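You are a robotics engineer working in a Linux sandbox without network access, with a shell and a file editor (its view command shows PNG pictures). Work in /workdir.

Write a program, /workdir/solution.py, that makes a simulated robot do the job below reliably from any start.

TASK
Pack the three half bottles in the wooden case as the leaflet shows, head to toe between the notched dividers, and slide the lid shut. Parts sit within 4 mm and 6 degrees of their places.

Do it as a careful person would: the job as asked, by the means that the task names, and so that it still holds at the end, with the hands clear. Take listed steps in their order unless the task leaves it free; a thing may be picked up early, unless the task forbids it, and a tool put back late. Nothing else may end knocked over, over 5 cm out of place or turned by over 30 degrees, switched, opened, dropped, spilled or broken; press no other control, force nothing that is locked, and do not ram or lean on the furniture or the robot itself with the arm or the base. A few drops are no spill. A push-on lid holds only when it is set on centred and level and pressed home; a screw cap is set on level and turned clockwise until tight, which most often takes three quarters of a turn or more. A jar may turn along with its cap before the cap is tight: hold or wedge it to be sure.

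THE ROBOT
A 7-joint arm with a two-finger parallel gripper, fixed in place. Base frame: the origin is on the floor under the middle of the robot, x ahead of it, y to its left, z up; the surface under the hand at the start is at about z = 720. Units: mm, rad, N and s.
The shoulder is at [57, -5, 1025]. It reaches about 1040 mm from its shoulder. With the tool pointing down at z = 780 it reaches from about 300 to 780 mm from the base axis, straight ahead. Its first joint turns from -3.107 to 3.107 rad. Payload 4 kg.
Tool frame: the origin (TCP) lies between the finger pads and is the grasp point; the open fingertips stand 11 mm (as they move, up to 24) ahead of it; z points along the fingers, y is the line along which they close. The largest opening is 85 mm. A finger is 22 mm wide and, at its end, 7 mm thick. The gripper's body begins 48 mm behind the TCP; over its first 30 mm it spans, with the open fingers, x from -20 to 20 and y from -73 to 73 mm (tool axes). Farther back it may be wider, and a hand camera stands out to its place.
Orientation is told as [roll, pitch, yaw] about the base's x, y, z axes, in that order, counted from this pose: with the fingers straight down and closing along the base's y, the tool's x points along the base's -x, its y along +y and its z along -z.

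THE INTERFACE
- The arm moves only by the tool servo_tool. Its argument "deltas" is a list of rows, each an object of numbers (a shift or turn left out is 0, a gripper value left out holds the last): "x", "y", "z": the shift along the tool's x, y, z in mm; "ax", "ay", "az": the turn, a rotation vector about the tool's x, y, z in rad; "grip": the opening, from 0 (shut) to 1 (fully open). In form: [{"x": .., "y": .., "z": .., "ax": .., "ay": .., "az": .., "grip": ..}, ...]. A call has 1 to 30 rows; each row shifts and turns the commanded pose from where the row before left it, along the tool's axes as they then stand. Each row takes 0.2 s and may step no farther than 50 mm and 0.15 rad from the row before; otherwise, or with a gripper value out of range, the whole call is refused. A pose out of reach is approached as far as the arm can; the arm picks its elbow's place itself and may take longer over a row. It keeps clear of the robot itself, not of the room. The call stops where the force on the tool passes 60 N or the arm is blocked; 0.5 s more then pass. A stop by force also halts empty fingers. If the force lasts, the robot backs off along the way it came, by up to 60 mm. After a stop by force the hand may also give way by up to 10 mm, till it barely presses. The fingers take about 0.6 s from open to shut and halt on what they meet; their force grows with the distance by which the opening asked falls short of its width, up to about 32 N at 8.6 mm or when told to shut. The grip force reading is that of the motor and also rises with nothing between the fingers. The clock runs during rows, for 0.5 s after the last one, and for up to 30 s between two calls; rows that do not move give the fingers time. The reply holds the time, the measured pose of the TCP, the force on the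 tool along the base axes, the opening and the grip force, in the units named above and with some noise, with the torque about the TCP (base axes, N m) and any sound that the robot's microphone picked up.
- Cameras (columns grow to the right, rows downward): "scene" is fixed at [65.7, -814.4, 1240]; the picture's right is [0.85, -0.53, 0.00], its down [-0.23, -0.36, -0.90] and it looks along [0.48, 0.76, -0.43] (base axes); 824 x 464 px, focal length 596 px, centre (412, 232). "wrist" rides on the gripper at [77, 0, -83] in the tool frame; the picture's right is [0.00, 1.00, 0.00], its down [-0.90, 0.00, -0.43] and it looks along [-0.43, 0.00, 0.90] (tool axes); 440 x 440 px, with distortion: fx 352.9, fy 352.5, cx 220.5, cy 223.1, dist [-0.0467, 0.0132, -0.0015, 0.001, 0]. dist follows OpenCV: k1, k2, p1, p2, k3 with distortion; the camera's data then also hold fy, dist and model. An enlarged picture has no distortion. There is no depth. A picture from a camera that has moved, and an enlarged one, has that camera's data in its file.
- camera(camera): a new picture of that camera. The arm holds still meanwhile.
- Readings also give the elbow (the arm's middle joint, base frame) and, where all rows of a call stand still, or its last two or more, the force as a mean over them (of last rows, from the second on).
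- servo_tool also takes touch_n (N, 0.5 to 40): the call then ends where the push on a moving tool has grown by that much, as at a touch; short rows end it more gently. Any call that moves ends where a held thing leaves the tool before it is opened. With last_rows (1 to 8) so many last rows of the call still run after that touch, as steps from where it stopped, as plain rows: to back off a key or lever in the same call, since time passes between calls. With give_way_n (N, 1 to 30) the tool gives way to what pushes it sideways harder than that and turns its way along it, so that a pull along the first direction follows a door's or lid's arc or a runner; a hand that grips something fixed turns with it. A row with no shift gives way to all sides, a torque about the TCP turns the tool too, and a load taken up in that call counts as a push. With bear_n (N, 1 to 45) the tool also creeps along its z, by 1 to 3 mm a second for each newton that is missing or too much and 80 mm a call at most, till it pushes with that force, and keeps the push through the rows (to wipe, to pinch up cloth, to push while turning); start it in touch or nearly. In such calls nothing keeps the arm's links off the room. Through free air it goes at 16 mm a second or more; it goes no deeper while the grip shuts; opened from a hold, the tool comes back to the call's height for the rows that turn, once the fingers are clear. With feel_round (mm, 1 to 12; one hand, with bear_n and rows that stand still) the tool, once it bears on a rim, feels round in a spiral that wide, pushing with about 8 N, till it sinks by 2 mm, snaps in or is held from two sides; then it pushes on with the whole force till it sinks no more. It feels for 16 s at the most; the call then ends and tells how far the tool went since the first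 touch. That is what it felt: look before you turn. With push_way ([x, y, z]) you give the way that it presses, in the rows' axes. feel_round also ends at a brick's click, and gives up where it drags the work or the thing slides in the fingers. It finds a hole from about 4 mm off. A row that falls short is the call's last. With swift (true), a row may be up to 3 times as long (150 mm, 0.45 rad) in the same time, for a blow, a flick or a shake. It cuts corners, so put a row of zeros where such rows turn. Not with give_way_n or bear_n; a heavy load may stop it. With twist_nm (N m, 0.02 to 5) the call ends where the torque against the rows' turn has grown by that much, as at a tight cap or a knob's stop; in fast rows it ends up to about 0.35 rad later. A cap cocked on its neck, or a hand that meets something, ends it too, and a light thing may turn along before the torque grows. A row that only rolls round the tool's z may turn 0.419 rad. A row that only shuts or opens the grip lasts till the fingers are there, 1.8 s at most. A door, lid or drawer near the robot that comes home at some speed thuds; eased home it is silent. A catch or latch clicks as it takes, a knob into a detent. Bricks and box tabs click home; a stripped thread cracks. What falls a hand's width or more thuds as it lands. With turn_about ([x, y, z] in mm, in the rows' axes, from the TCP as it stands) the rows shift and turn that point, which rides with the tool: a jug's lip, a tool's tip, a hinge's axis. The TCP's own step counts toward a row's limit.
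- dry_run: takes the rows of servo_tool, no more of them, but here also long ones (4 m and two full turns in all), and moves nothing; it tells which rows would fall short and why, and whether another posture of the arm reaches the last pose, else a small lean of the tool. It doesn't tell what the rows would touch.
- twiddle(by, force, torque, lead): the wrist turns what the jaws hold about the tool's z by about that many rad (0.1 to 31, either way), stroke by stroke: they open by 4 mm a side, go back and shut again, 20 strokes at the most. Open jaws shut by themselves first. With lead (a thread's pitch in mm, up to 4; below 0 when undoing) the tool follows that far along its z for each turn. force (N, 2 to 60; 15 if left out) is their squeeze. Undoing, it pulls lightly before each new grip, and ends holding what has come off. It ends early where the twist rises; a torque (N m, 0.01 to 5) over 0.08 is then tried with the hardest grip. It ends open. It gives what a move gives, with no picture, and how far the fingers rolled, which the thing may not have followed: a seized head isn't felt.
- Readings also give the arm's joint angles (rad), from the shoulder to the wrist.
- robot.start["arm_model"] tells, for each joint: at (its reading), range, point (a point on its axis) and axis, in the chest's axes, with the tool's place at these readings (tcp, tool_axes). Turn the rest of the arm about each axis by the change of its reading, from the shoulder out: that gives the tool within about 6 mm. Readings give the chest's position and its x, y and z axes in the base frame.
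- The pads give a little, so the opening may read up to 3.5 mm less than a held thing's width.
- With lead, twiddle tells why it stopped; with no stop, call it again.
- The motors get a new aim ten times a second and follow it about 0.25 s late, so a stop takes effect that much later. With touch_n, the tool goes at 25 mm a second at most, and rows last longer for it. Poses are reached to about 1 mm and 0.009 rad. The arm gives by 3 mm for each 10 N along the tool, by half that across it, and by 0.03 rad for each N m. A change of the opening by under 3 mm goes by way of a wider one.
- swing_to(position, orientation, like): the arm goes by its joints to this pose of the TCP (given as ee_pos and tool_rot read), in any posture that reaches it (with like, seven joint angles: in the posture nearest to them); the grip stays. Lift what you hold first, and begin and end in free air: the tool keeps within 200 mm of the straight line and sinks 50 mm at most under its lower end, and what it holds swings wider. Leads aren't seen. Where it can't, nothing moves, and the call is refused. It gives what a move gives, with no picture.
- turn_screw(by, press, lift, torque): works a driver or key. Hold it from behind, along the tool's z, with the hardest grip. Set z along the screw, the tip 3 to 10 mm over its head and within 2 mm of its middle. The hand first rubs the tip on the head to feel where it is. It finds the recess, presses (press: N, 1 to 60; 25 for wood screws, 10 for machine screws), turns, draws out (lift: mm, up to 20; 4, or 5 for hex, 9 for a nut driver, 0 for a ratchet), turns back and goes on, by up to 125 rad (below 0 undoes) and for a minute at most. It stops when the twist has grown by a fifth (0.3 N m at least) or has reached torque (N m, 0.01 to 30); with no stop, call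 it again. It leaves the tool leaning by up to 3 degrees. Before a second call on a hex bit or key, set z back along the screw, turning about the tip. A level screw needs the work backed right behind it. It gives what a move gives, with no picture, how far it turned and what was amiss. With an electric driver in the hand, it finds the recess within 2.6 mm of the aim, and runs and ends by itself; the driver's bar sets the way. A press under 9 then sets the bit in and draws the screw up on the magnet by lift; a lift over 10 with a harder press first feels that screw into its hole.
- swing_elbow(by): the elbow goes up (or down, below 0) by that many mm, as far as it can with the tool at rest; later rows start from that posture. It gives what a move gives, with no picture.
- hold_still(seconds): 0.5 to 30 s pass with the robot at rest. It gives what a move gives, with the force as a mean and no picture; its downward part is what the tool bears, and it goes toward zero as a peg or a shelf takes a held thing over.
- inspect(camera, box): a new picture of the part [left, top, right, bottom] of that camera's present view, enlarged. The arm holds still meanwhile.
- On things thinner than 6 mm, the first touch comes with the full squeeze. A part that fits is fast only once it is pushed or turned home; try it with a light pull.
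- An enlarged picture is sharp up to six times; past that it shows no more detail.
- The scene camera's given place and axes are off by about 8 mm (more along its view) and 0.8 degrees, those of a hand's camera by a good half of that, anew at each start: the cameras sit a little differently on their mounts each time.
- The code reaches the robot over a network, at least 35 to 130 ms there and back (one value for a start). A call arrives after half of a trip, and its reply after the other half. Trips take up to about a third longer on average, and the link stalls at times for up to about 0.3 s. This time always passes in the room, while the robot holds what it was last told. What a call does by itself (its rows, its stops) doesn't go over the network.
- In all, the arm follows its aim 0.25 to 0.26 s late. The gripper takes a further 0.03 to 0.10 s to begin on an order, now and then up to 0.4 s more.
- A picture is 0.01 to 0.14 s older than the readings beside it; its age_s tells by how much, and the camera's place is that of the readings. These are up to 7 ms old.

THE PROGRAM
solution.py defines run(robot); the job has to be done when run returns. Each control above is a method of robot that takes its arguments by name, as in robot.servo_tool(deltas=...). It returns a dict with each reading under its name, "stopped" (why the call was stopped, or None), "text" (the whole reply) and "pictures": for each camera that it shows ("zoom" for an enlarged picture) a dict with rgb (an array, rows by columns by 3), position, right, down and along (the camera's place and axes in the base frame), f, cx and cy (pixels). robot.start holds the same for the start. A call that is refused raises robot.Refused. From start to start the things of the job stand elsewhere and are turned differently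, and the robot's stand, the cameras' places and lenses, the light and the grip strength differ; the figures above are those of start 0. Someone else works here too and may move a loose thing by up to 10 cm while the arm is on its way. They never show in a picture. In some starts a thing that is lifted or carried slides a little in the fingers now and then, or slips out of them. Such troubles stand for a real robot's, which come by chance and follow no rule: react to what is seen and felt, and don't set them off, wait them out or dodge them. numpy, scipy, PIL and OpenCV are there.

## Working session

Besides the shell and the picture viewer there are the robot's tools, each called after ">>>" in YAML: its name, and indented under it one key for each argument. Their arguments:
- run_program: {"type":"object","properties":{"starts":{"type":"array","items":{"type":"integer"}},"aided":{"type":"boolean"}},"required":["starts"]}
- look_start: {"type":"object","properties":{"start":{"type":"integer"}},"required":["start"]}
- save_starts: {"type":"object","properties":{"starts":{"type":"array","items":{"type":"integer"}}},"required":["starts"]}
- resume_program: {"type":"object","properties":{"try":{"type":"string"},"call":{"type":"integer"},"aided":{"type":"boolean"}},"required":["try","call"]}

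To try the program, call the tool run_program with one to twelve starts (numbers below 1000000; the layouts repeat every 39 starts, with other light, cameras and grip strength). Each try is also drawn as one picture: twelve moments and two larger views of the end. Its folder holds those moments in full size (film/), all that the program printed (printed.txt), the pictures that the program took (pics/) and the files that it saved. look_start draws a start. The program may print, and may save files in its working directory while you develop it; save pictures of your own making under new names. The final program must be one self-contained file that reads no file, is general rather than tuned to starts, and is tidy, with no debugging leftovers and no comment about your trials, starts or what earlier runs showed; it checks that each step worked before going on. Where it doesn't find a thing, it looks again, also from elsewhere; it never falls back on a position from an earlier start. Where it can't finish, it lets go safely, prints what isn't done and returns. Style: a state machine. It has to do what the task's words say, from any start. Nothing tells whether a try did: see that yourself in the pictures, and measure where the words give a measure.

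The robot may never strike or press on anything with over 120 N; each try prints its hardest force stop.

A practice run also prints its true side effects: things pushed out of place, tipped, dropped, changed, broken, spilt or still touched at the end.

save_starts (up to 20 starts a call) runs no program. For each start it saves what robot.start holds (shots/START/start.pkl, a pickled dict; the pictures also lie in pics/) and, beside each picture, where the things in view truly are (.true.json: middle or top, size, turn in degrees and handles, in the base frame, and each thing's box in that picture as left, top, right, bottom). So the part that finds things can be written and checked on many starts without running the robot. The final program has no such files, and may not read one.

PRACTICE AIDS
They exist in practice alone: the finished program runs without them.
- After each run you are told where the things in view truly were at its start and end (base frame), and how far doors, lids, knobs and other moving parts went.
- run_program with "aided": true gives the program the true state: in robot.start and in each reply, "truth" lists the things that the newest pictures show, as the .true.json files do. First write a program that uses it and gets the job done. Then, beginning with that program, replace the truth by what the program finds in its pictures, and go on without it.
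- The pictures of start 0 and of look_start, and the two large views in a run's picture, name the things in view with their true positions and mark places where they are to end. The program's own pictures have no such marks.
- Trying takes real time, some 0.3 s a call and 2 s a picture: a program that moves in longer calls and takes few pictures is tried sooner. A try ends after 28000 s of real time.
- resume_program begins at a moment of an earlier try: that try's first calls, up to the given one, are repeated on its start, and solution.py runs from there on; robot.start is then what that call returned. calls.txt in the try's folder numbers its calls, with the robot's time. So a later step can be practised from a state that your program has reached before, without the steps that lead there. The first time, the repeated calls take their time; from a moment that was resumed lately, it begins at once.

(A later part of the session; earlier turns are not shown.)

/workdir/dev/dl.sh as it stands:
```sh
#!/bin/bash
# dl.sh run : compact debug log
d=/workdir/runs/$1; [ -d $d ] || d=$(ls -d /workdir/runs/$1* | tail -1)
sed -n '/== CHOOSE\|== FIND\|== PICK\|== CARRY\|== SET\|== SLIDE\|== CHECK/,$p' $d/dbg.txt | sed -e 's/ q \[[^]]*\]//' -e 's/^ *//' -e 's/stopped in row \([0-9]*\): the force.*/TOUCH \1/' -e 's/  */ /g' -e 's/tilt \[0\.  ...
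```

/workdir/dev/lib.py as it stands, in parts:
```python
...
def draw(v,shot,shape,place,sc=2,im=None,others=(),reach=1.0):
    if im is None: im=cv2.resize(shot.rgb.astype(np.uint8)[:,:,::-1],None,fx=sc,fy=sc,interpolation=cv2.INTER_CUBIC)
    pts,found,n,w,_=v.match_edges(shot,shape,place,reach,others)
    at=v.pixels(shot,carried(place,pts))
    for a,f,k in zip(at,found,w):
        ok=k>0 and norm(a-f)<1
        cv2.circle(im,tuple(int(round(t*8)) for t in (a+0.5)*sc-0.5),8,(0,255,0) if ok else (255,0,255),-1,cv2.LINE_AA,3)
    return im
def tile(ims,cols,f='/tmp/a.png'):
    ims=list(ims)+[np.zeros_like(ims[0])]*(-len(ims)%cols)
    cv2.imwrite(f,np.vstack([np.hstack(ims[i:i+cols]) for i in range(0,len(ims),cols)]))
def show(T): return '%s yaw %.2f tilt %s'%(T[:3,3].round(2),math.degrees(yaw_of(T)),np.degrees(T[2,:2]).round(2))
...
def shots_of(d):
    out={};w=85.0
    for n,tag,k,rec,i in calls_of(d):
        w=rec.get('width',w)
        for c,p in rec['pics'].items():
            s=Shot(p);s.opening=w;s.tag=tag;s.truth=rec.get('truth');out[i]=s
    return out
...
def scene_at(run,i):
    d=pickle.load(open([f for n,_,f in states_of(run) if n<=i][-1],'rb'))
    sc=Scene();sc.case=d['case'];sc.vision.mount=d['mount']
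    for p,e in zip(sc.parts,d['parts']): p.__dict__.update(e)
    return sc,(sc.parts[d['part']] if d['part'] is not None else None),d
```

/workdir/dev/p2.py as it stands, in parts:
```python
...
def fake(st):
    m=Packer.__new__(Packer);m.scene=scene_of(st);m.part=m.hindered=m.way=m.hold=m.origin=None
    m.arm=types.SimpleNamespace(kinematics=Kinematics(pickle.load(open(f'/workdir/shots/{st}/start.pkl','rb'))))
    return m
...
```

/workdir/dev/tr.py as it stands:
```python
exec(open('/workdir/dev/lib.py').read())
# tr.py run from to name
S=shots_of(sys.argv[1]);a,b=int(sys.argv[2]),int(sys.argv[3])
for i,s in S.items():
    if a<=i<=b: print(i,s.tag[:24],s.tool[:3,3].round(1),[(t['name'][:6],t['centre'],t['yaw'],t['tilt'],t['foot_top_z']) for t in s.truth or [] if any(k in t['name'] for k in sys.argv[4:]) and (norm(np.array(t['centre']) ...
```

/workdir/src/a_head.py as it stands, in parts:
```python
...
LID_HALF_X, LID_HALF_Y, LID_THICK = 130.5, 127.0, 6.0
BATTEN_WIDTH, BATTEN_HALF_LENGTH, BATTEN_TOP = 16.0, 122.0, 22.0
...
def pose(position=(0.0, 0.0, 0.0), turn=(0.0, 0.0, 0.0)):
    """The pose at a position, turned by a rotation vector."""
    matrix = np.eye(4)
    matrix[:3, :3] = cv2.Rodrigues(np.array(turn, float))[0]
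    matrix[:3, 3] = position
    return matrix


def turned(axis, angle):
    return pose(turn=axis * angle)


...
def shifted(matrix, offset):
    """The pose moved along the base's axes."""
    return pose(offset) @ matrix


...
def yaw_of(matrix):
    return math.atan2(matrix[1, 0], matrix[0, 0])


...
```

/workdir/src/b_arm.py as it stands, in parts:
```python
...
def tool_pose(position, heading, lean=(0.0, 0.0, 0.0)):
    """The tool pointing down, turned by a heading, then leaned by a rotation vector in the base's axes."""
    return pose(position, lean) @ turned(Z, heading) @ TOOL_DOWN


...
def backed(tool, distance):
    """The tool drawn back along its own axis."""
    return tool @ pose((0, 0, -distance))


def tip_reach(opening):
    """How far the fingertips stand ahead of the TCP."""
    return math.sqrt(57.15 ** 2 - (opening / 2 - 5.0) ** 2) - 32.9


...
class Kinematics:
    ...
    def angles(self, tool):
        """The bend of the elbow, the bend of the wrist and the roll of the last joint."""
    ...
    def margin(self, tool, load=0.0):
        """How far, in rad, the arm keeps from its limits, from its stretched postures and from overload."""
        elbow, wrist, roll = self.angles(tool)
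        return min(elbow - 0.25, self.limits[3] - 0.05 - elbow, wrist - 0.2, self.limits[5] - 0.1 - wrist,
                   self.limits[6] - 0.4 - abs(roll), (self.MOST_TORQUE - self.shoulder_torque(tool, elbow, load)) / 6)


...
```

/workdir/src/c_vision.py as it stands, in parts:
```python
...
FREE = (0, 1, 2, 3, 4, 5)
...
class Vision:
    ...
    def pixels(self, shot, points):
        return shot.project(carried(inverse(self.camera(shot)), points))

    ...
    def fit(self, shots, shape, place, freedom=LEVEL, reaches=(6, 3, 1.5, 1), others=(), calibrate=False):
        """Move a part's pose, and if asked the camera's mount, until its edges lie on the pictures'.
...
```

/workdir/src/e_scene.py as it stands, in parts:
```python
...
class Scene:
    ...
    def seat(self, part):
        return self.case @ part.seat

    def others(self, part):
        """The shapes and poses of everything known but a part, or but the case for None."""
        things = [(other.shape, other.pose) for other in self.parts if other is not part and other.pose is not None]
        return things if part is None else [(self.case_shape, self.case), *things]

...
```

View /tmp/a.png

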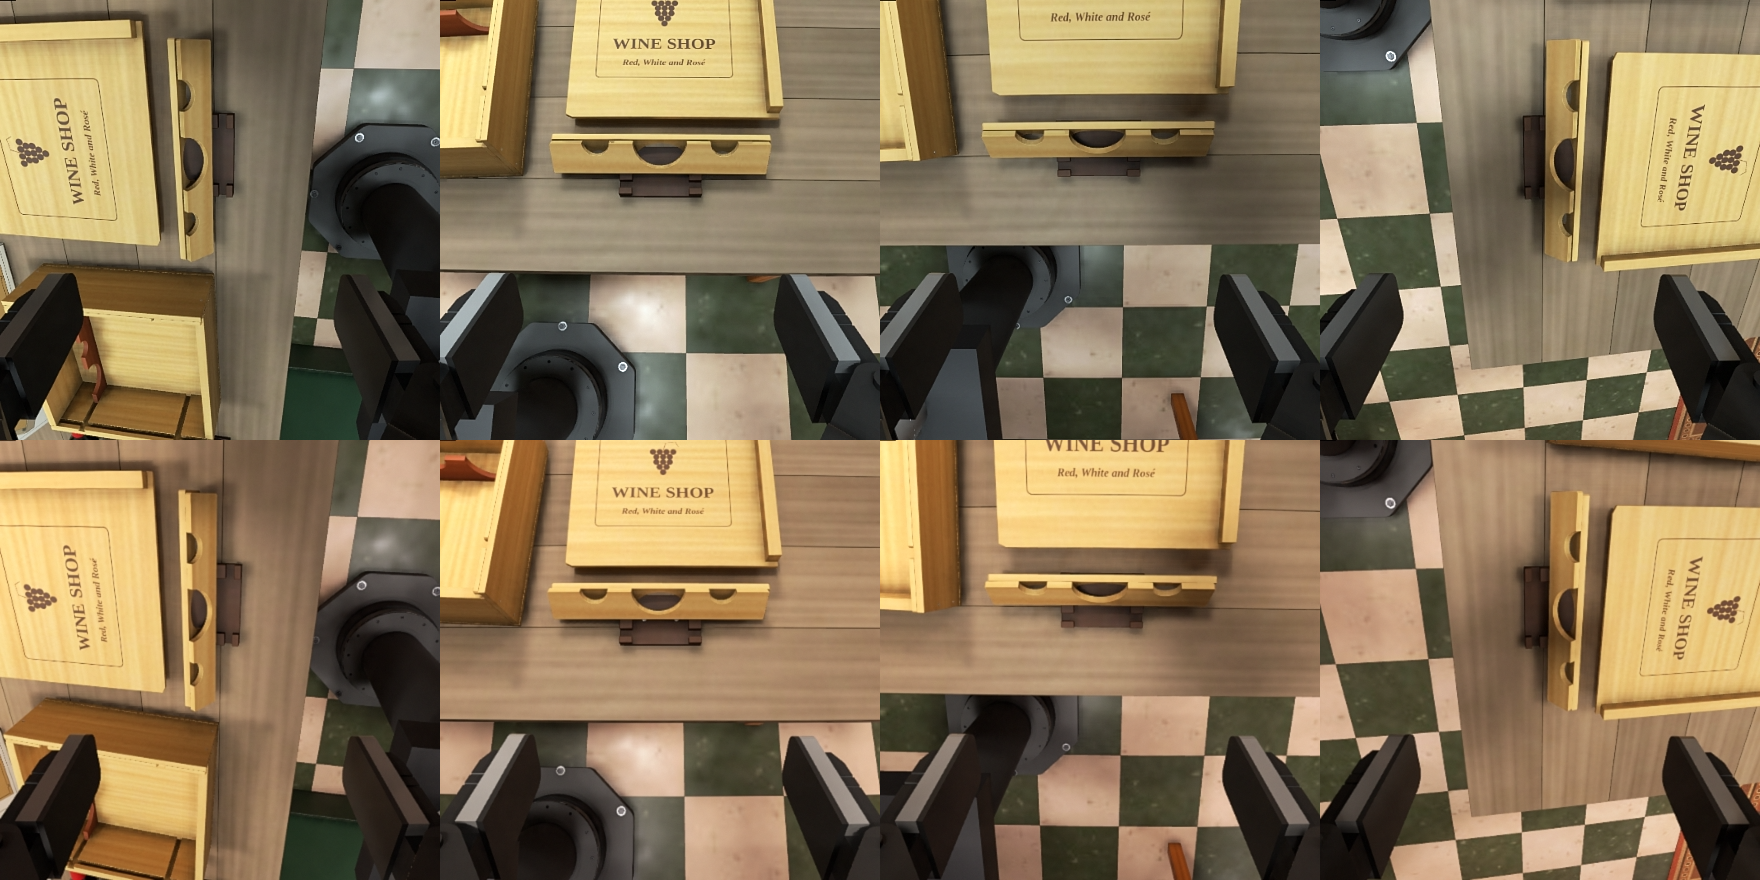

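```bash
cd /workdir && cat > /tmp/v2.py <<'E'
exec(open('/workdir/dev/lib.py').read())
ims=[]
for run,c,roll in (('019_start68',(436,-299,751),42),('019_start39',(439,-297,752),35)):
    S=shots_of(run)
    ids=[i for i,s in S.items() if s.tag.startswith('SEARCH')][:4]
    sc,part,d=scene_at(run,ids[0])
    shots=[S[i] for i in ids]
    up=sc.parts[6]
    print(show(up.pose))
    f=sc.fit(shots,up,up.pose,FREE,(8,5,3,2,1));print('upper',show(f.pose),f.share,f.weakest,f.seen)
    T2=pose((453,-300,745),np.radians(11)*Y)@turned(Z,yaw_of(up.pose))
    f=sc.fit(shots,up,T2,FREE,(3,2,1));print('upper from truth',show(f.pose),f.share,f.weakest,f.seen)
    T=pose(c,np.radians(roll)*Y)@turned(Z,math.pi/2)
    for upd in (0,1):
        if upd: up.pose=T2
        f=sc.fit(shots,part,T,FREE,(3,2,1));print('lower',show(f.pose),f.share,f.weakest,f.seen,show(T))
    oth=[(o.boxes,w) for o,w in sc.others(part)]
    for s in shots:
        im=draw(sc.vision,s,part.fallen_shape,f.pose,sc=3,others=oth)
        u,v=(sc.vision.pixels(s,f.pose[:3,3])*3).astype(int)
        im=cv2.copyMakeBorder(im,400,400,400,400,0)[v+400-380:v+400+380,u+400-380:u+400+380]
        ims.append(im)
tile([ims[0][:,190:570],ims[3][:,190:570],np.vstack([ims[1][190:570],ims[2][190:570]])[:,:380],np.vstack([ims[1][190:570],ims[2][190:570]])[:,380:]],4)
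E
python3 /tmp/v2.py; sed -n 1120,1146p runs/019_start68/dbg.txt | cut -c1-170 | grep -v picture | tail -22
```

```text
[ 450.04 -299.16  745.  ] yaw 89.97 tilt [0. 0.]
upper [ 451.14 -304.16  745.3 ] yaw 90.15 tilt [ 0.33 -6.  ] 0.503968253968254 0.04688274866287401 252
upper from truth [ 453.21 -299.11  745.7 ] yaw 90.11 tilt [ 0.4  10.57] 0.6928746928746928 0.33673146479706245 407
lower [ 436.21 -298.09  751.34] yaw 90.07 tilt [ 0.21 37.88] 0.9096153846153846 0.7995049065822596 520 [ 436. -299.  751.] yaw 90.00 tilt [-0.   38.34]
lower [ 436.19 -298.1   751.27] yaw 90.06 tilt [ 0.31 37.83] 0.9118165784832452 0.7867986486658569 567 [ 436. -299.  751.] yaw 90.00 tilt [-0.   38.34]
[ 449.24 -299.67  745.  ] yaw 89.97 tilt [0. 0.]
upper [ 448.   -300.5   759.62] yaw 90.15 tilt [ 0.53 -0.27] 0.4147727272727273 0.3309810955481438 352
upper from truth [ 452.92 -300.71  744.85] yaw 90.03 tilt [ 0.16 10.23] 0.6068796068796068 0.3554846004546943 407
lower [ 438.23 -297.25  751.94] yaw 90.04 tilt [ 0.15 32.18] 0.8246869409660107 0.7067365207329966 559 [ 439. -297.  752.] yaw 90.00 tilt [-0.   32.86]
lower [ 438.23 -297.22  751.94] yaw 90.03 tilt [ 0.13 32.19] 0.8289703315881326 0.7185366613138497 573 [ 439. -297.  752.] yaw 90.00 tilt [-0.   32.86]
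    fit lower pale divider [658.5  14.9 736.7] yaw 93.79 tilt [ 6.4 56.6] share 0.35/366 wk 0.32 d [-2.8 -3.3  0.6] [-6.5 -1.8  6.3]
    fit lower pale divider [718.8  17.3 780.6] yaw 91.69 tilt [ 2.4 57. ] share 0.36/317 wk 0.11 d [-0.8  0.7  0.4] [-4.9  0.3 -5.7]
    fit lower pale divider [750.2 160.8 718.3] yaw -91.88 tilt [-0.4 56.6] share 0.43/359 wk 0.07 d [-5.8 -5.7 -2.8] [ 9.   0.1 -0.4]
    fit lower pale divider [660.1  19.8 870.9] yaw 92.31 tilt [21.7 52.8] share 0.27/421 wk 0.20 d [-1.7 -5.3 -0.7] [-4.9  0.7 -1.8]
    fit lower pale divider [715.4  27.  801.4] yaw 93.43 tilt [ 7.4 56.7] share 0.38/372 wk 0.14 d [ 2.  -2.9  0.5] [-3.4 -1.7 -0.6]
    fit lower pale divider [664.5  -5.6 811. ] yaw -82.80 tilt [34.1 46. ] share 0.26/394 wk 0.20 d [-5.2 -8.5 -0.2] [ 1.3  1.7 -3.5]
    fit lower pale divider [660.9 -10.5 841.9] yaw 90.87 tilt [-36.   43.3] share 0.25/398 wk 0.19 d [-0.5 -4.3 -0. ] [-13.2  -0.8   1.1]
== PLAN lower pale divider call 267 t 1077.5 real 2521 cpu 1142
== PICK lower pale divider call 267 t 1077.5 real 2521 cpu 1142
    way SLOT_DIVIDER cost 0.95 [38.5 -0.  29.5] z [ 0.12  0.25 -0.96] [ 0.01 -0.25 -0.97] to [477.   11.1 745.2] yaw -88.13 tilt [ 0. -0.]
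      send 268 t 1109.9 [681.5  48.2 934.4] [0.136, 0.243, -1.506] F [-0.2, 0.4, -0.6] T [0.0, -0.03, 0.0] w 85.5 0.1 q [ 2.5 -1.2  1.6  1.2  1.   1.4  1. ] 
      send 269 t 1111.3 [680.9  48.  935.2] [0.136, 0.251, -1.504] F [0.1, 0.5, -0.2] T [0.01, -0.01, -0.01] w 24.3 0.0 q [ 2.5 -1.2  1.6  1.2  1.   1.4  1. ] 
    fit lower pale divider [691.3  22.3 797.6] yaw 91.90 tilt [-0.1 -5.5] share 1.00/30 wk 0.00 d [0.3 1.1 0.4] [2.3 0.1 0. ]
      send 271 t 1114.0 [683.9  56.7 846.9] [0.141, 0.244, -1.505] F [0.1, 0.4, -0.1] T [-0.01, -0.01, 0.01] w 24.5 0.0 q [ 2.5 -1.3  1.7  1.3  1.1  1.3  1. ] 
      settle 0 [ 0.6 -2.   0.8] [4. 1. 2.]
      send 272 t 1114.8 [684.4  54.6 847.3] [0.141, 0.244, -1.505] F [-0.1, 0.6, -0.5] T [0.0, -0.01, -0.03] w 24.5 0.0 q [ 2.5 -1.3  1.7  1.3  1.1  1.3  1. ] 
      settle 1 [0.1 0.1 0.4] [4. 1. 2.]
      send 273 t 1117.7 [687.2  60.6 825.5] [0.141, 0.244, -1.505] F [0.2, 0.0, 0.6] T [0.0, 0.03, 0.0] w 24.7 0.3 q [ 2.6 -1.3  1.7  1.3  1.2  1.2  1. ] 
      settle 0 [-0.  -0.3  1.1] [4. 1. 2.]
      send 274 t 1118.9 [686.9  60.8 825.4] [0.131, 0.246, -1.511] F [-1.4, 0.8, 0.2] T [0.01, 0.27, -0.17] w 13.9 24.0 q [ 2.6 -1.3  1.7  1.3  1.2  1.3  1. ] 
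!! the fingers missed it
== RECOVER lower pale divider call 274 t 1118.9 real 2554 cpu 1143
```

View /tmp/a.png

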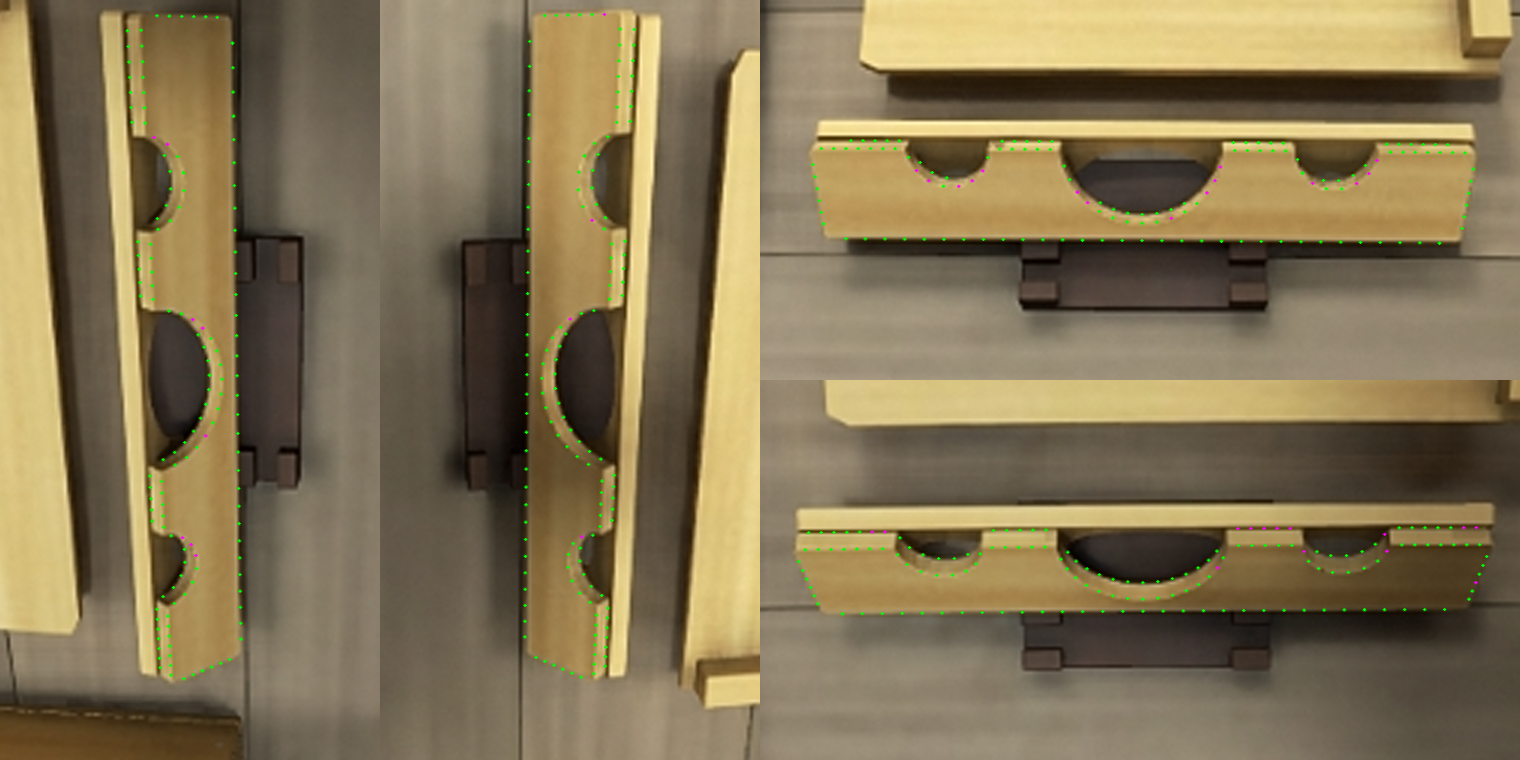

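```bash
cd /workdir && cat runs/019_start65/printed.txt | cut -c1-150; dev/dl.sh 019_start65 | sed -n '/== PICK lid/,$p' | grep -v "^fit\|^settle" | cut -c1-150 | awk 'NR<=34 || /==|!!/' | head -75
```

```text
carry, white bottle: the arm fell short: out of reach
carry, white bottle: the arm fell short: out of reach
slide_lid, lid: it does not enter the grooves
put_back, lid: it left the fingers
slide_lid, lid: it does not enter the grooves
slide_lid, lid: the arm fell short: stopped in row 30: the arm was blocked; the commanded pose is now the measured one
slide_lid, lid: the arm fell short: stopped in row 29: the arm was blocked; the commanded pose is now the measured one
slide_lid, lid: the arm fell short: stopped in row 29: the arm was blocked; the commanded pose is now the measured one
slide_lid, lid: the arm fell short: stopped in row 30: the arm was blocked; the commanded pose is now the measured one
slide_lid, lid: the arm fell short: stopped in row 29: the arm was blocked; the commanded pose is now the measured one
put_back, lid: it left the fingers
slide_lid, lid: the arm fell short: out of reach
slide_lid, lid: it does not enter the grooves
Not packed: lid.
== PICK lid call 375 t 807.9 real 1117 cpu 89
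way SLIDE_LID cost 0.44 [122.5 3.6 33. ] z [-0.15 -0. -0.99] [ 0.15 -0.01 -0.99] to [543.5 111.5 803.7] yaw 86.90 tilt [ 0. -0.]
send 376 t 810.9 [ 626.2 -333.7 888.1] [-0.002, -0.152, 3.14] F [-0.2, -0.7, -0.5] T [-0.01, 0.01, 0.0] w 84.8 0.0 
send 377 t 812.3 [ 626.6 -333.2 888.3] [-0.002, -0.152, 3.14] F [-0.5, 0.5, 0.8] T [0.0, -0.01, -0.01] w 35.9 0.0 
send 379 t 814.8 [ 623.5 -337.6 801.6] [-0.002, -0.15, -3.138] F [-0.5, 0.1, -0.5] T [0.01, -0.03, 0.0] w 35.9 0.1 
send 380 t 815.6 [ 623.1 -336.1 801.9] [0.0, -0.15, -3.138] F [0.0, -0.1, -0.2] T [-0.01, 0.02, 0.01] w 35.9 0.1 
send 381 t 816.4 [ 623.1 -336. 801. ] [-0.002, -0.15, -3.138] F [0.6, -0.2, 0.3] T [-0.01, 0.01, -0.02] w 35.9 0.1 
send 382 t 819.4 [ 619.3 -335.8 778.6] [-0.002, -0.15, -3.138] F [-0.6, -0.9, 0.6] T [0.0, -0.04, 0.01] w 35.9 0.0 
send 383 t 820.7 [ 619.6 -335.7 779.3] [0.0, -0.15, -3.14] F [1.0, -0.4, 0.3] T [0.02, 0.01, -0.04] w 15.9 41.1 
== CARRY lid call 384 t 820.7 real 1128 cpu 90
send 385 t 822.8 [ 619.9 -335.8 803.8] [0.006, -0.15, -3.14] F [-0.7, 0.1, -1.0] T [-0.2, 0.03, 0.0] w 15.9 40.4 
send 386 t 825.0 [ 619.7 -335.9 874.7] [-0.004, -0.148, -3.138] F [0.9, 0.5, -1.7] T [-0.16, 0.02, 0.01] w 15.9 41.0 
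== SLIDE_LID lid call 386 t 825.0 real 1132 cpu 90
send 387 t 831.6 [571.9 367.5 885.4] [0.002, -0.15, -0.573] F [0.1, 0.6, -0.9] T [0.2, -0.12, 0.02] w 16.3 40.7 
send 388 t 833.9 [562.1 506.8 887.4] [0.002, -0.151, -0.056] F [-0.5, -0.1, -2.2] T [0.21, -0.01, 0.0] w 16.3 40.6 
send 389 t 836.7 [562.1 508.1 847.7] [0.002, -0.151, -0.056] F [-0.1, 0.5, -1.3] T [0.2, 0.01, 0.03] w 16.3 40.8 
send 390 t 837.5 [562.7 498.9 848.6] [0.002, -0.151, -0.056] F [0.0, -0.2, -1.5] T [0.22, 0.02, 0.04] w 16.3 41.3 
send 391 t 838.3 [562.3 498.4 845.8] [0.002, -0.151, -0.056] F [-0.1, -1.1, -3.1] T [0.21, 0.0, -0.04] w 16.3 40.5 
send 392 t 839.0 [562.6 500.2 849.3] [0.002, -0.152, -0.056] F [-0.3, 0.5, -1.8] T [0.18, 0.02, -0.04] w 16.3 40.3 
send 393 t 839.8 [561.8 500.1 847.1] [0.002, -0.151, -0.056] F [1.0, 0.2, -1.1] T [0.19, -0.03, 0.02] w 16.3 40.8 
send 394 t 842.2 [562.4 493.4 847.7] [0.007, -0.147, -0.063] F [-0.2, 1.2, -2.8] T [0.2, -0.02, -0.07] w 16.3 40.9 TOUCH 10
send 395 t 843.6 [561.2 500.1 846.6] [0.009, -0.155, -0.063] F [-0.7, 0.3, -2.2] T [0.21, -0.01, 0.03] w 16.3 41.2 
send 396 t 844.4 [561.7 500.1 845.6] [-0.002, -0.145, -0.052] F [-0.1, -0.4, -1.6] T [0.23, -0.01, -0.03] w 16.3 41.1 
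send 397 t 846.5 [561.5 494.7 846.6] [-0.002, -0.147, -0.054] F [-0.8, 0.4, -1.8] T [0.22, -0.01, 0.0] w 16.3 40.4 TOUCH 8
send 398 t 847.6 [561.5 499.8 845.2] [-0.002, -0.145, -0.052] F [-1.1, -0.1, -1.4] T [0.18, 0.01, 0.03] w 16.3 40.8 
send 399 t 848.4 [561.5 500.3 844.5] [-0.002, -0.145, -0.052] F [0.8, -0.4, -1.5] T [0.17, -0.02, 0.01] w 16.3 40.9 
send 400 t 850.5 [562.2 494.7 846.1] [0.0, -0.147, -0.054] F [0.6, -0.3, -2.1] T [0.19, 0.0, 0.0] w 16.3 40.8 TOUCH 8
send 401 t 851.7 [561.7 499.8 842.7] [-0.002, -0.145, -0.052] F [-0.5, 0.0, -2.3] T [0.19, 0.04, 0.0] w 16.3 40.4 
send 402 t 853.9 [561.3 494.5 843.2] [-0.002, -0.145, -0.056] F [-0.7, 0.3, -2.7] T [0.24, -0.05, -0.11] w 16.3 41.5 TOUCH 9
send 403 t 855.1 [561.9 499.6 843.9] [-0.002, -0.145, -0.052] F [-0.2, -0.1, -2.1] T [0.2, -0.01, 0.02] w 16.3 40.6 
send 404 t 855.8 [562.2 499.7 840.9] [-0.002, -0.145, -0.052] F [-0.2, 0.0, -1.6] T [0.19, 0.0, 0.01] w 16.3 40.4 
send 405 t 857.9 [561.4 494.4 840.7] [-0.002, -0.145, -0.056] F [-0.4, 0.4, -1.7] T [0.2, -0.01, 0.02] w 16.3 40.8 TOUCH 8
send 406 t 859.1 [562.3 499.8 842.2] [-0.002, -0.145, -0.052] F [0.3, 0.2, -1.2] T [0.19, 0.01, 0.03] w 16.3 40.4 
send 407 t 859.9 [561. 500.5 839.2] [-0.002, -0.147, -0.052] F [0.5, 0.7, -1.1] T [0.21, 0.02, 0.0] w 16.3 41.0 
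!! it does not enter the grooves
== RECOVER lid call 424 t 882.2 real 1199 cpu 90
== PUT_BACK lid call 425 t 882.2 real 1200 cpu 90
!! it left the fingers
== RECOVER lid call 433 t 905.1 real 1238 cpu 90
== CHECK lid call 436 t 910.1 real 1244 cpu 90
== FIND lid call 444 t 925.2 real 1262 cpu 94
== SEARCH lid call 446 t 928.4 real 1266 cpu 94
== PLAN lid call 454 t 945.2 real 1346 cpu 140
== PICK lid call 454 t 945.2 real 1346 cpu 140
== CARRY lid call 463 t 993.5 real 1376 cpu 140
== SLIDE_LID lid call 465 t 997.7 real 1381 cpu 140
!! it does not enter the grooves
== RECOVER lid call 503 t 1051.7 real 1465 cpu 141
== PUT_BACK lid call 504 t 1051.7 real 1466 cpu 141
== CHECK lid call 518 t 1083.0 real 1508 cpu 141
== FIND lid call 527 t 1099.6 real 1526 cpu 143
== SEARCH lid call 527 t 1099.6 real 1526 cpu 143
== PLAN lid call 535 t 1116.0 real 1540 cpu 144
== PICK lid call 535 t 1116.0 real 1540 cpu 144
== CARRY lid call 544 t 1134.9 real 1553 cpu 144
== SLIDE_LID lid call 546 t 1139.1 real 1558 cpu 144
!! the arm fell short: stopped in row 30: the arm was blocked; the commanded pose is now the measured one
== RECOVER lid call 547 t 1146.2 real 1565 cpu 144
== PUT_BACK lid call 548 t 1146.2 real 1567 cpu 144
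== CHECK lid call 561 t 1175.8 real 1601 cpu 144
== FIND lid call 566 t 1185.8 real 1611 cpu 144
== PLAN lid call 568 t 1189.1 real 1614 cpu 144
== PICK lid call 568 t 1189.1 real 1614 cpu 144
== CARRY lid call 576 t 1205.0 real 1628 cpu 145
== SLIDE_LID lid call 578 t 1209.2 real 1632 cpu 145
!! the arm fell short: stopped in row 29: the arm was blocked; the commanded pose is now the measured one
== RECOVER lid call 579 t 1215.5 real 1639 cpu 145
== PUT_BACK lid call 580 t 1215.5 real 1640 cpu 145
== CHECK lid call 594 t 1246.4 real 1677 cpu 145
== FIND lid call 599 t 1257.2 real 1689 cpu 145
== PLAN lid call 601 t 1260.4 real 1693 cpu 145
== PICK lid call 601 t 1260.4 real 1693 cpu 145
== CARRY lid call 610 t 1277.3 real 1713 cpu 145
== SLIDE_LID lid call 612 t 1281.5 real 1719 cpu 145
!! the arm fell short: stopped in row 29: the arm was blocked; the commanded pose is now the measured one
```

```bash
cd /workdir && grep -B3 "blocked" runs/019_start65/dbg.txt | grep "send\|way" | cut -c1-200 | head -12; grep "way SLIDE" runs/019_start65/dbg.txt | cut -c1-170; grep -B4 "out of reach" runs/019_start65/dbg.txt | grep "send" | cut -c1-200 | head -9; cat dev/p2.py
```

```text
      send 545 t 1136.9 [ 612.3 -358.2  805.6] [-0.003, -0.299, 0.035] F [-0.6, -1.0, -2.1] T [-0.21, 0.02, 0.03] w 16.1 41.2 q [ 2.1 -1.   2.5  1.3  0.5  0.8 -2.7] 
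      send 546 t 1139.1 [ 613.7 -357.2  875.9] [0.003, -0.295, 0.033] F [0.5, -0.2, -1.8] T [-0.17, 0.0, 0.02] w 16.1 40.8 q [ 2.1 -0.9  2.5  1.2  0.4  0.9 -2.7] 
      send 547 t 1146.2 [296.  222.9 898.2] [-0.157, -0.29, 2.81] F [6.8, 4.8, 1.1] T [0.06, 0.02, -0.04] w 16.1 41.2 q [ 2.6 -0.8  1.7  2.1  0.6  0.9 -1.6] stopped in row 30: the arm was blocked; the
      send 577 t 1207.0 [ 612.5 -360.4  805.1] [0.0, -0.298, 0.026] F [0.4, 0.3, -1.6] T [-0.2, 0.02, -0.01] w 16.3 41.0 q [ 2.  -1.2  2.1  1.3  1.   0.9 -3. ] 
      send 578 t 1209.2 [ 612.  -360.2  874.6] [0.002, -0.304, 0.026] F [-0.4, -0.1, -2.4] T [-0.15, 0.01, 0.01] w 16.3 40.6 q [ 2.  -1.1  2.   1.3  0.9  1.1 -3. ] 
      send 579 t 1215.5 [354.4 138.6 883.3] [-0.103, -0.194, 2.522] F [4.6, 4.6, 1.1] T [0.09, 0.24, -0.94] w 18.8 40.8 q [ 2.4 -1.1  1.4  2.2  0.9  1.2 -2. ] stopped in row 29: the arm was blocked; t
      send 611 t 1279.3 [ 612.7 -358.9  804.1] [-0.003, -0.295, 0.023] F [0.0, 0.7, -2.1] T [-0.21, 0.0, -0.02] w 16.1 41.5 q [ 2.  -1.2  2.1  1.3  1.   0.9 -3.1] 
      send 612 t 1281.5 [ 612.5 -357.8  875.2] [-0.003, -0.3, 0.023] F [0.6, 0.4, -1.1] T [-0.17, 0.03, 0.0] w 16.1 40.5 q [ 2.  -1.1  2.   1.3  0.9  1.1 -3. ] 
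      send 613 t 1287.9 [350.  141.3 883.8] [-0.111, -0.189, 2.534] F [4.3, 4.8, -0.3] T [0.17, 0.13, -0.99] w 18.8 40.7 q [ 2.4 -1.1  1.4  2.2  0.9  1.2 -2. ] stopped in row 29: the arm was blocked; 
      send 645 t 1350.5 [ 609.9 -359.7  804.2] [0.001, -0.299, 0.025] F [-0.3, 0.2, -2.5] T [-0.18, 0.0, 0.0] w 16.0 41.3 q [ 2.  -1.2  2.   1.3  1.   1.  -3.1] 
      send 646 t 1352.7 [ 610.5 -357.5  876.2] [0.001, -0.299, 0.025] F [0.4, 0.4, -2.3] T [-0.15, 0.02, 0.03] w 16.0 40.6 q [ 2.  -1.1  2.   1.3  0.9  1.1 -3. ] 
      send 647 t 1359.3 [339.4 161.4 883.5] [-0.113, -0.19, 2.63] F [2.2, 4.9, 1.0] T [-0.09, 0.01, -1.05] w 18.8 41.0 q [ 2.5 -1.1  1.4  2.2  1.   1.2 -2. ] stopped in row 30: the arm was blocked; th
    way SLIDE_LID cost 0.44 [122.5   3.6  33. ] z [-0.15 -0.   -0.99] [ 0.15 -0.01 -0.99] to [543.5 111.5 803.7] yaw 86.90 tilt [ 0. -0.]
    way SLIDE_LID cost 0.30 [122.5  -7.1  33.8] z [ 0.3   0.01 -0.96] [-0.29 -0.06 -0.96] to [439.2  45.7 803.7] yaw 102.34 tilt [0. 0.]
    way SLIDE_LID cost 0.30 [122.5  -7.1  33.8] z [ 0.3   0.01 -0.96] [-0.26 -0.14 -0.96] to [347.9 -10.3 803.7] yaw 118.55 tilt [-0. -0.]
    way SLIDE_LID cost 0.30 [122.5  -7.1  33.8] z [ 0.3   0.01 -0.96] [-0.26 -0.14 -0.96] to [347.8 -10.1 803.7] yaw 118.58 tilt [ 0. -0.]
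    way SLIDE_LID cost 0.30 [122.5  -7.1  33.8] z [ 0.3   0.01 -0.96] [-0.26 -0.14 -0.96] to [347.9 -10.2 803.7] yaw 118.54 tilt [ 0. -0.]
    way SLIDE_LID cost 0.30 [122.5  -7.1  33.8] z [ 0.3   0.01 -0.96] [-0.26 -0.14 -0.96] to [347.9 -10.2 803.7] yaw 118.53 tilt [ 0. -0.]
    way SLIDE_LID cost 0.30 [122.5  -7.1  33.8] z [ 0.3   0.01 -0.96] [-0.26 -0.14 -0.96] to [347.8 -10.1 803.7] yaw 118.55 tilt [ 0. -0.]
    way SLIDE_LID cost 0.30 [122.5  -7.1  33.8] z [-0.2   0.05 -0.98] [-0.26 -0.14 -0.96] to [348.  -10.  803.7] yaw 118.54 tilt [ 0. -0.]
    way SLIDE_LID cost 0.30 [122.5  -7.1  33.8] z [-0.27  0.17 -0.95] [-0.26 -0.14 -0.96] to [348.1 -10.2 803.7] yaw 118.55 tilt [ 0. -0.]
      send 147 t 328.2 [606.2 382.6 794.8] [0.516, -0.262, -1.719] F [0.2, -0.5, -7.4] T [0.03, 0.02, 0.0] w 60.6 40.5 q [ 1.2  1.1  0.7  1.1 -0.   0.9  0.7] 
      send 148 t 330.6 [607.4 383.7 877.7] [0.522, -0.267, -1.721] F [-0.3, 0.3, -6.6] T [0.03, 0.05, 0.03] w 60.1 39.5 q [1.2 1.  0.7 1.1 0.  1.  0.7] 
      send 149 t 334.2 [516.8 339.7 878.2] [0.515, -0.26, -3.096] F [0.2, -0.5, -5.9] T [0.05, -0.06, 0.03] w 60.1 39.7 q [ 0.8  1.3  0.3  0.3  0.   2.1 -0.5] 
      send 150 t 335.2 [516.8 339.9 877.8] [0.515, -0.26, -3.096] F [-0.7, -0.4, -6.7] T [0.05, -0.04, -0.02] w 60.1 39.7 q [ 0.8  1.3  0.3  0.3  0.   2.1 -0.5] 
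      send 183 t 404.1 [606.2 383.3 795. ] [0.52, -0.263, -1.726] F [-0.2, 0.5, -6.7] T [0.07, 0.0, 0.01] w 60.0 40.4 q [1.  1.1 0.4 1.1 0.3 0.9 0.4] 
      send 184 t 406.5 [605.5 384.4 879.4] [0.523, -0.272, -1.719] F [-0.2, 0.6, -6.8] T [0.05, 0.04, -0.02] w 60.0 40.8 q [1.  1.  0.4 1.1 0.3 1.1 0.5] 
      send 185 t 410.1 [514.4 341.3 879.5] [0.502, -0.253, 3.14] F [-0.7, 0.1, -6.7] T [0.01, -0.05, 0.01] w 60.0 40.2 q [ 0.8  1.3  0.1  0.3  0.1  2.1 -0.6] 
      send 186 t 411.1 [514.6 341.3 879.7] [0.502, -0.251, 3.14] F [0.6, 0.0, -6.9] T [0.03, -0.05, -0.03] w 60.0 40.5 q [ 0.8  1.3  0.1  0.3  0.1  2.1 -0.6] 
      send 710 t 1508.4 [355.1 145.  863.2] [0.114, -0.174, 2.351] F [0.0, -0.5, -1.7] T [0.12, -0.13, -0.03] w 15.9 40.8 q [ 2.8 -0.6  2.3  2.   0.4  0.9 -1.5] 
exec(open('/workdir/dev/lib.py').read())
import json,time,types
def scene_of(st):
    t=json.load(open(f'/workdir/shots/{st}/pics/000_scene.true.json'))['things']
    sc=Scene()
    c=[x for x in t if x['name']=='wooden case'][0];sc.case=pose((*c['centre'][:2],720),math.radians(c['yaw'])*Z)
    lid=[x for x in t if 'lid' in x['name']][0]['centre'];x0,y0=lid[0]-207,lid[1]+314
    h=-math.pi/2
    for p,q in zip(sc.parts,[(x0,y0+300,h),(x0,y0-300,h),(x0+126,y0+300,h),(x0+274,y0+300,h),(x0+200,y0+300,-h),(x0+40,y0+300,h),(x0+40,y0-300,h),(x0+207,y0-314,h)]):
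        p.pose=p.home=pose((q[0],q[1],p.rest_height),q[2]*Z)
    return sc
def fake(st):
    m=Packer.__new__(Packer);m.scene=scene_of(st);m.part=m.hindered=m.way=m.hold=m.origin=None
    m.arm=types.SimpleNamespace(kinematics=Kinematics(pickle.load(open(f'/workdir/shots/{st}/start.pkl','rb'))))
    return m
def simulate(m,verbose=True,state=None,stop=None):
    state=state or State.CHOOSE;log=[];T=0
    for _ in range(120):
        if state is State.CHOOSE:
            if stop and stop.packed: break
            state=m.choose()
        elif state in (State.FIND,State.SEARCH,State.CHECK): state=State.PLAN
        elif state is State.PRESS_HOME: state=State.CHOOSE
        elif state is State.PLAN:
            t0=time.time()
            try: state=m.plan()
            except Setback as e: log.append('NONE(%s)'%m.part.name);break
            dt=time.time()-t0;T+=dt
        elif state is State.PICK:
            p,w=m.part,m.way;p.moves+=1
            old=getattr(p,'roll',0)
            m.arm.pose=w.put;m.hold=inverse(w.grasp.tool);m.forget_hold()
            K=m.arm.kinematics
            if verbose: print('  %-20s %-12s cost %.2f'%(p.name,w.state.name,w.cost),'g',w.grasp.tool[:3,3].round(),'z',w.pick[:3,2].round(2),w.put[:3,2].round(2),'m %.2f %.2f'%(K.margin(w.pick,p.weight),K.margin(w.put,p.weight)),'to',p.pose[:3,3].round(),'yaw %.0f'%math.degrees(yaw_of(p.pose)),'roll %.2f'%getattr(p,'roll',0),'%.1fs'%dt)
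            if isinstance(p,Divider) and w.state is State.SLOT_DIVIDER:
                log.append('%s%.0f'%(p.name[0]+p.name[6],(p.pose-m.scene.seat(p))[2,3]));p.pose=m.scene.seat(p)
            else: log.append(p.name[:3]+('*' if w.state is State.SET_ASIDE else '~' if w.state is State.ROLL_BOTTLE else '')+('(%.2f)'%p.roll if isinstance(p,Bottle) and abs(p.roll)>0.01 else ''))
            state=State.CHOOSE if m.hindered else State.PLAN
        else: break
    return ' '.join(log)+' | %s %.0fs'%(state.name,T)
if __name__=='__main__' and len(sys.argv)>1 and sys.argv[0].endswith('p2.py'):
    for st in map(int,sys.argv[1:]):
        print(st,simulate(fake(st),len(sys.argv)<4),flush=True)
```

```bash
cd /workdir && grep -B9 "!! it left" runs/019_start65/dbg.txt | grep "send\|!!\|==" | sed 's/ q \[[^]]*\]//' | cut -c1-170; python3 dev/tr.py 019_start65 380 447 lid case | cut -c1-260
```

```text
      send 429 t 896.9 [ 618.4 -336.1  875.4] [0.0, -0.148, -3.14] F [0.5, 0.4, -1.5] T [-0.16, -0.02, 0.01] w 16.1 40.5 
      send 430 t 897.7 [ 619.4 -335.4  875.3] [0.0, -0.147, -3.14] F [0.0, 0.6, -1.9] T [-0.21, -0.02, 0.01] w 16.1 40.9 
      send 431 t 902.6 [ 620.  -336.4  791.4] [-0.012, -0.143, -3.135] F [-0.4, -0.3, 2.3] T [0.24, -0.07, 0.12] w 16.5 40.7 
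      send 432 t 903.4 [ 619.9 -336.4  790.7] [-0.005, -0.145, -3.138] F [1.2, -3.1, 2.1] T [0.3, -0.13, 0.26] w 16.5 40.7 
      send 433 t 905.1 [ 619.  -335.5  783.8] [0.003, -0.161, -3.14] F [0.0, -0.4, -0.3] T [0.02, -0.01, -0.03] w 0.0 31.1 stopped in row 6: the held thing left the tool;
!! it left the fingers
      send 681 t 1424.1 [ 608.1 -360.4  804.8] [-0.003, -0.295, 0.024] F [-0.6, -0.9, -2.3] T [-0.16, 0.01, -0.03] w 16.1 40.4 
      send 682 t 1426.3 [ 610.9 -359.9  876.6] [0.0, -0.302, 0.024] F [1.1, -0.3, -1.7] T [-0.17, 0.01, -0.01] w 16.1 40.5 
== SLIDE_LID lid call 682 t 1426.3 real 1975 cpu 146
      send 683 t 1432.6 [353.2 130.1 885.4] [-0.122, -0.187, 2.492] F [3.6, 5.1, 0.5] T [0.2, 0.15, -0.94] w 18.7 41.2 stopped in row 29: the arm was blocked; the command
!! the arm fell short: stopped in row 29: the arm was blocked; the commanded pose is now the measured one
== RECOVER lid call 683 t 1432.6 real 1986 cpu 146
== PUT_BACK lid call 684 t 1432.6 real 1988 cpu 146
      send 685 t 1434.3 [346.9 136.3 883.7] [-0.113, -0.182, 2.521] F [-0.6, 0.1, -0.7] T [0.0, -0.01, 0.01] w 0.1 32.6 stopped in row 6: the held thing left the tool; th
!! it left the fingers
384 PICK lid [ 618.7 -336.   779. ] [('wooden', [544.0, 106.0, 769.0], 87.0, 0, [720.0, 817.0]), ('slidin', [617.0, -214.0, 757.0], -90.0, 0, [746.0, 768.0])]
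425 RECOVER lid [561.3 498.7 833.2] [('wooden', [543.0, 106.0, 769.0], 87.0, 0, [720.0, 817.0]), ('slidin', [558.0, 378.0, 790.0], 87.0, 6, [765.0, 815.0])]
434 RECOVER lid [ 618.2 -335.9  783.6] [('wooden', [441.0, 40.0, 769.0], 102.0, 0, [720.0, 817.0]), ('slidin', [616.0, -236.0, 757.0], -88.0, 0, [746.0, 768.0])]
438 CHECK lid [ 487.4  161.7 1030.8] [('wooden', [441.0, 40.0, 769.0], 102.0, 0, [720.0, 817.0])]
440 CHECK lid [ 486.6   51.6 1031.2] [('wooden', [441.0, 40.0, 769.0], 102.0, 0, [720.0, 817.0])]
442 CHECK lid [ 384.4   94.1 1029.1] [('wooden', [441.0, 40.0, 769.0], 102.0, 0, [720.0, 817.0])]
444 CHECK lid [ 384.4  -13.9 1029.9] [('wooden', [441.0, 40.0, 769.0], 102.0, 0, [720.0, 817.0])]
446 FIND lid [ 546.8 -213.2 1014.9] [('wooden', [441.0, 40.0, 769.0], 102.0, 0, [720.0, 817.0])]
```

```bash
cd /workdir && cat > /tmp/v3.py <<'E'
exec(open('/workdir/dev/p2.py').read())
for st in (0,29,5,26):
    m=fake(st);K=m.arm.kinematics;lid=m.scene.parts[7];seat=m.scene.seat(lid)
    print(st,show(m.scene.case))
    for heading in (-math.pi/2,math.pi/2):
        for lean in np.arange(-6,7)*0.15:
            tips = (LID_HALF_X - BATTEN_WIDTH / 2, 0, LID_THICK + 1.5 + 11 * abs(math.sin(lean)))
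            tool = backed(tool_pose(tips, heading, lean * X), tip_reach(BATTEN_WIDTH))
            ps=[lid.pose@tool,seat@tool,shifted(seat@tool,268*seat[:3,0]+5*Z)]
            if min(K.margin(p,2) for p in ps)>-0.25: print('  %.1f %.2f cam %.2f'%(heading,lean,tool[2,0]),' '.join('%.2f %s'%(K.margin(p,2),np.round(K.angles(p),2)) for p in ps))
E
python3 /tmp/v3.py
```

```text
0 [565.   5. 720.] yaw 178.00 tilt [0. 0.]
  -1.6 0.15 cam 0.15 0.60 [0.85 1.06 0.75] 0.47 [ 2.01  0.68 -1.96] -0.25 [ 2.73  0.44 -2.45]
  -1.6 0.30 cam 0.30 0.63 [1.07 0.83 0.92] 0.44 [ 1.98  0.77 -2.21] -0.18 [ 2.66  0.56 -2.77]
  1.6 0.15 cam -0.15 0.26 [ 0.85  1.06 -2.39] 0.47 [2.01 0.68 1.18] -0.25 [2.73 0.44 0.69]
  1.6 0.30 cam -0.30 0.43 [ 1.07  0.83 -2.22] 0.50 [1.98 0.77 0.93] -0.18 [2.66 0.56 0.38]
  1.6 0.45 cam -0.43 0.45 [ 1.25  0.65 -1.94] 0.55 [1.93 0.89 0.74] -0.10 [2.58 0.67 0.22]
  1.6 0.60 cam -0.56 0.36 [ 1.39  0.56 -1.52] 0.60 [1.88 1.01 0.61] -0.02 [2.5  0.79 0.13]
  1.6 0.75 cam -0.68 0.39 [ 1.49  0.59 -1.07] 0.66 [1.82 1.14 0.51] 0.07 [2.41 0.9  0.08]
  1.6 0.90 cam -0.78 0.50 [ 1.56  0.7  -0.72] 0.68 [1.76 1.27 0.43] 0.16 [2.32 1.01 0.05]
29 [555.  13. 720.] yaw -178.00 tilt [0. 0.]
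  1.6 0.45 cam -0.43 0.44 [ 1.27  0.64 -1.92] 0.47 [2.01 0.83 0.74] -0.19 [2.67 0.62 0.18]
  1.6 0.60 cam -0.56 0.36 [ 1.4   0.56 -1.5 ] 0.51 [1.97 0.96 0.59] -0.11 [2.59 0.72 0.09]
  1.6 0.75 cam -0.68 0.39 [ 1.5   0.59 -1.05] 0.56 [1.92 1.08 0.48] -0.02 [2.51 0.82 0.04]
  1.6 0.90 cam -0.78 0.51 [ 1.57  0.71 -0.71] 0.63 [1.86 1.21 0.39] 0.06 [2.42 0.92 0.01]
5 [613.   8. 720.] yaw -94.00 tilt [0. 0.]
  -1.6 0.30 cam 0.30 0.26 [0.51 1.12 0.72] 0.25 [1.76 0.45 0.26] 0.57 [1.32 0.77 0.82]
  -1.6 0.45 cam 0.43 0.58 [0.83 0.83 0.92] -0.01 [1.93 0.19 0.61] 0.38 [1.49 0.58 1.11]
  -1.6 0.60 cam 0.56 0.44 [1.03 0.64 1.23] -0.03 [2.09 0.17 2.58] 0.28 [1.63 0.48 1.59]
  1.6 0.30 cam -0.30 0.24 [ 0.51  1.12 -2.42] -0.22 [ 1.76  0.45 -2.88] 0.33 [ 1.32  0.77 -2.33]
  1.6 0.45 cam -0.43 0.43 [ 0.83  0.83 -2.22] -0.01 [ 1.93  0.19 -2.53] 0.38 [ 1.49  0.58 -2.03]
  1.6 0.60 cam -0.56 0.44 [ 1.03  0.64 -1.91] -0.03 [ 2.09  0.17 -0.56] 0.28 [ 1.63  0.48 -1.55]
  1.6 0.75 cam -0.68 0.36 [ 1.18  0.56 -1.46] 0.25 [ 2.23  0.48 -0.14] 0.32 [ 1.75  0.52 -1.  ]
  1.6 0.90 cam -0.78 0.41 [ 1.29  0.61 -1.01] 0.14 [ 2.34  0.82 -0.03] 0.47 [ 1.84  0.67 -0.6 ]
26 [544. 108. 720.] yaw 87.00 tilt [0. 0.]
  -1.6 -0.15 cam -0.15 0.40 [0.65 1.41 0.48] 0.15 [1.59 0.73 2.51] 0.41 [0.66 1.28 2.22]
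  -1.6 0.00 cam -0.00 0.71 [0.96 1.11 0.54] 0.02 [1.42 0.95 2.64] 0.02 [0.27 1.59 2.3 ]
  1.6 -0.15 cam 0.15 -0.00 [ 0.65  1.41 -2.66] 0.53 [ 1.59  0.73 -0.64] 0.41 [ 0.66  1.28 -0.92]
  1.6 0.00 cam -0.00 0.05 [ 0.96  1.11 -2.61] 0.75 [ 1.42  0.95 -0.51] 0.02 [ 0.27  1.59 -0.84]
```

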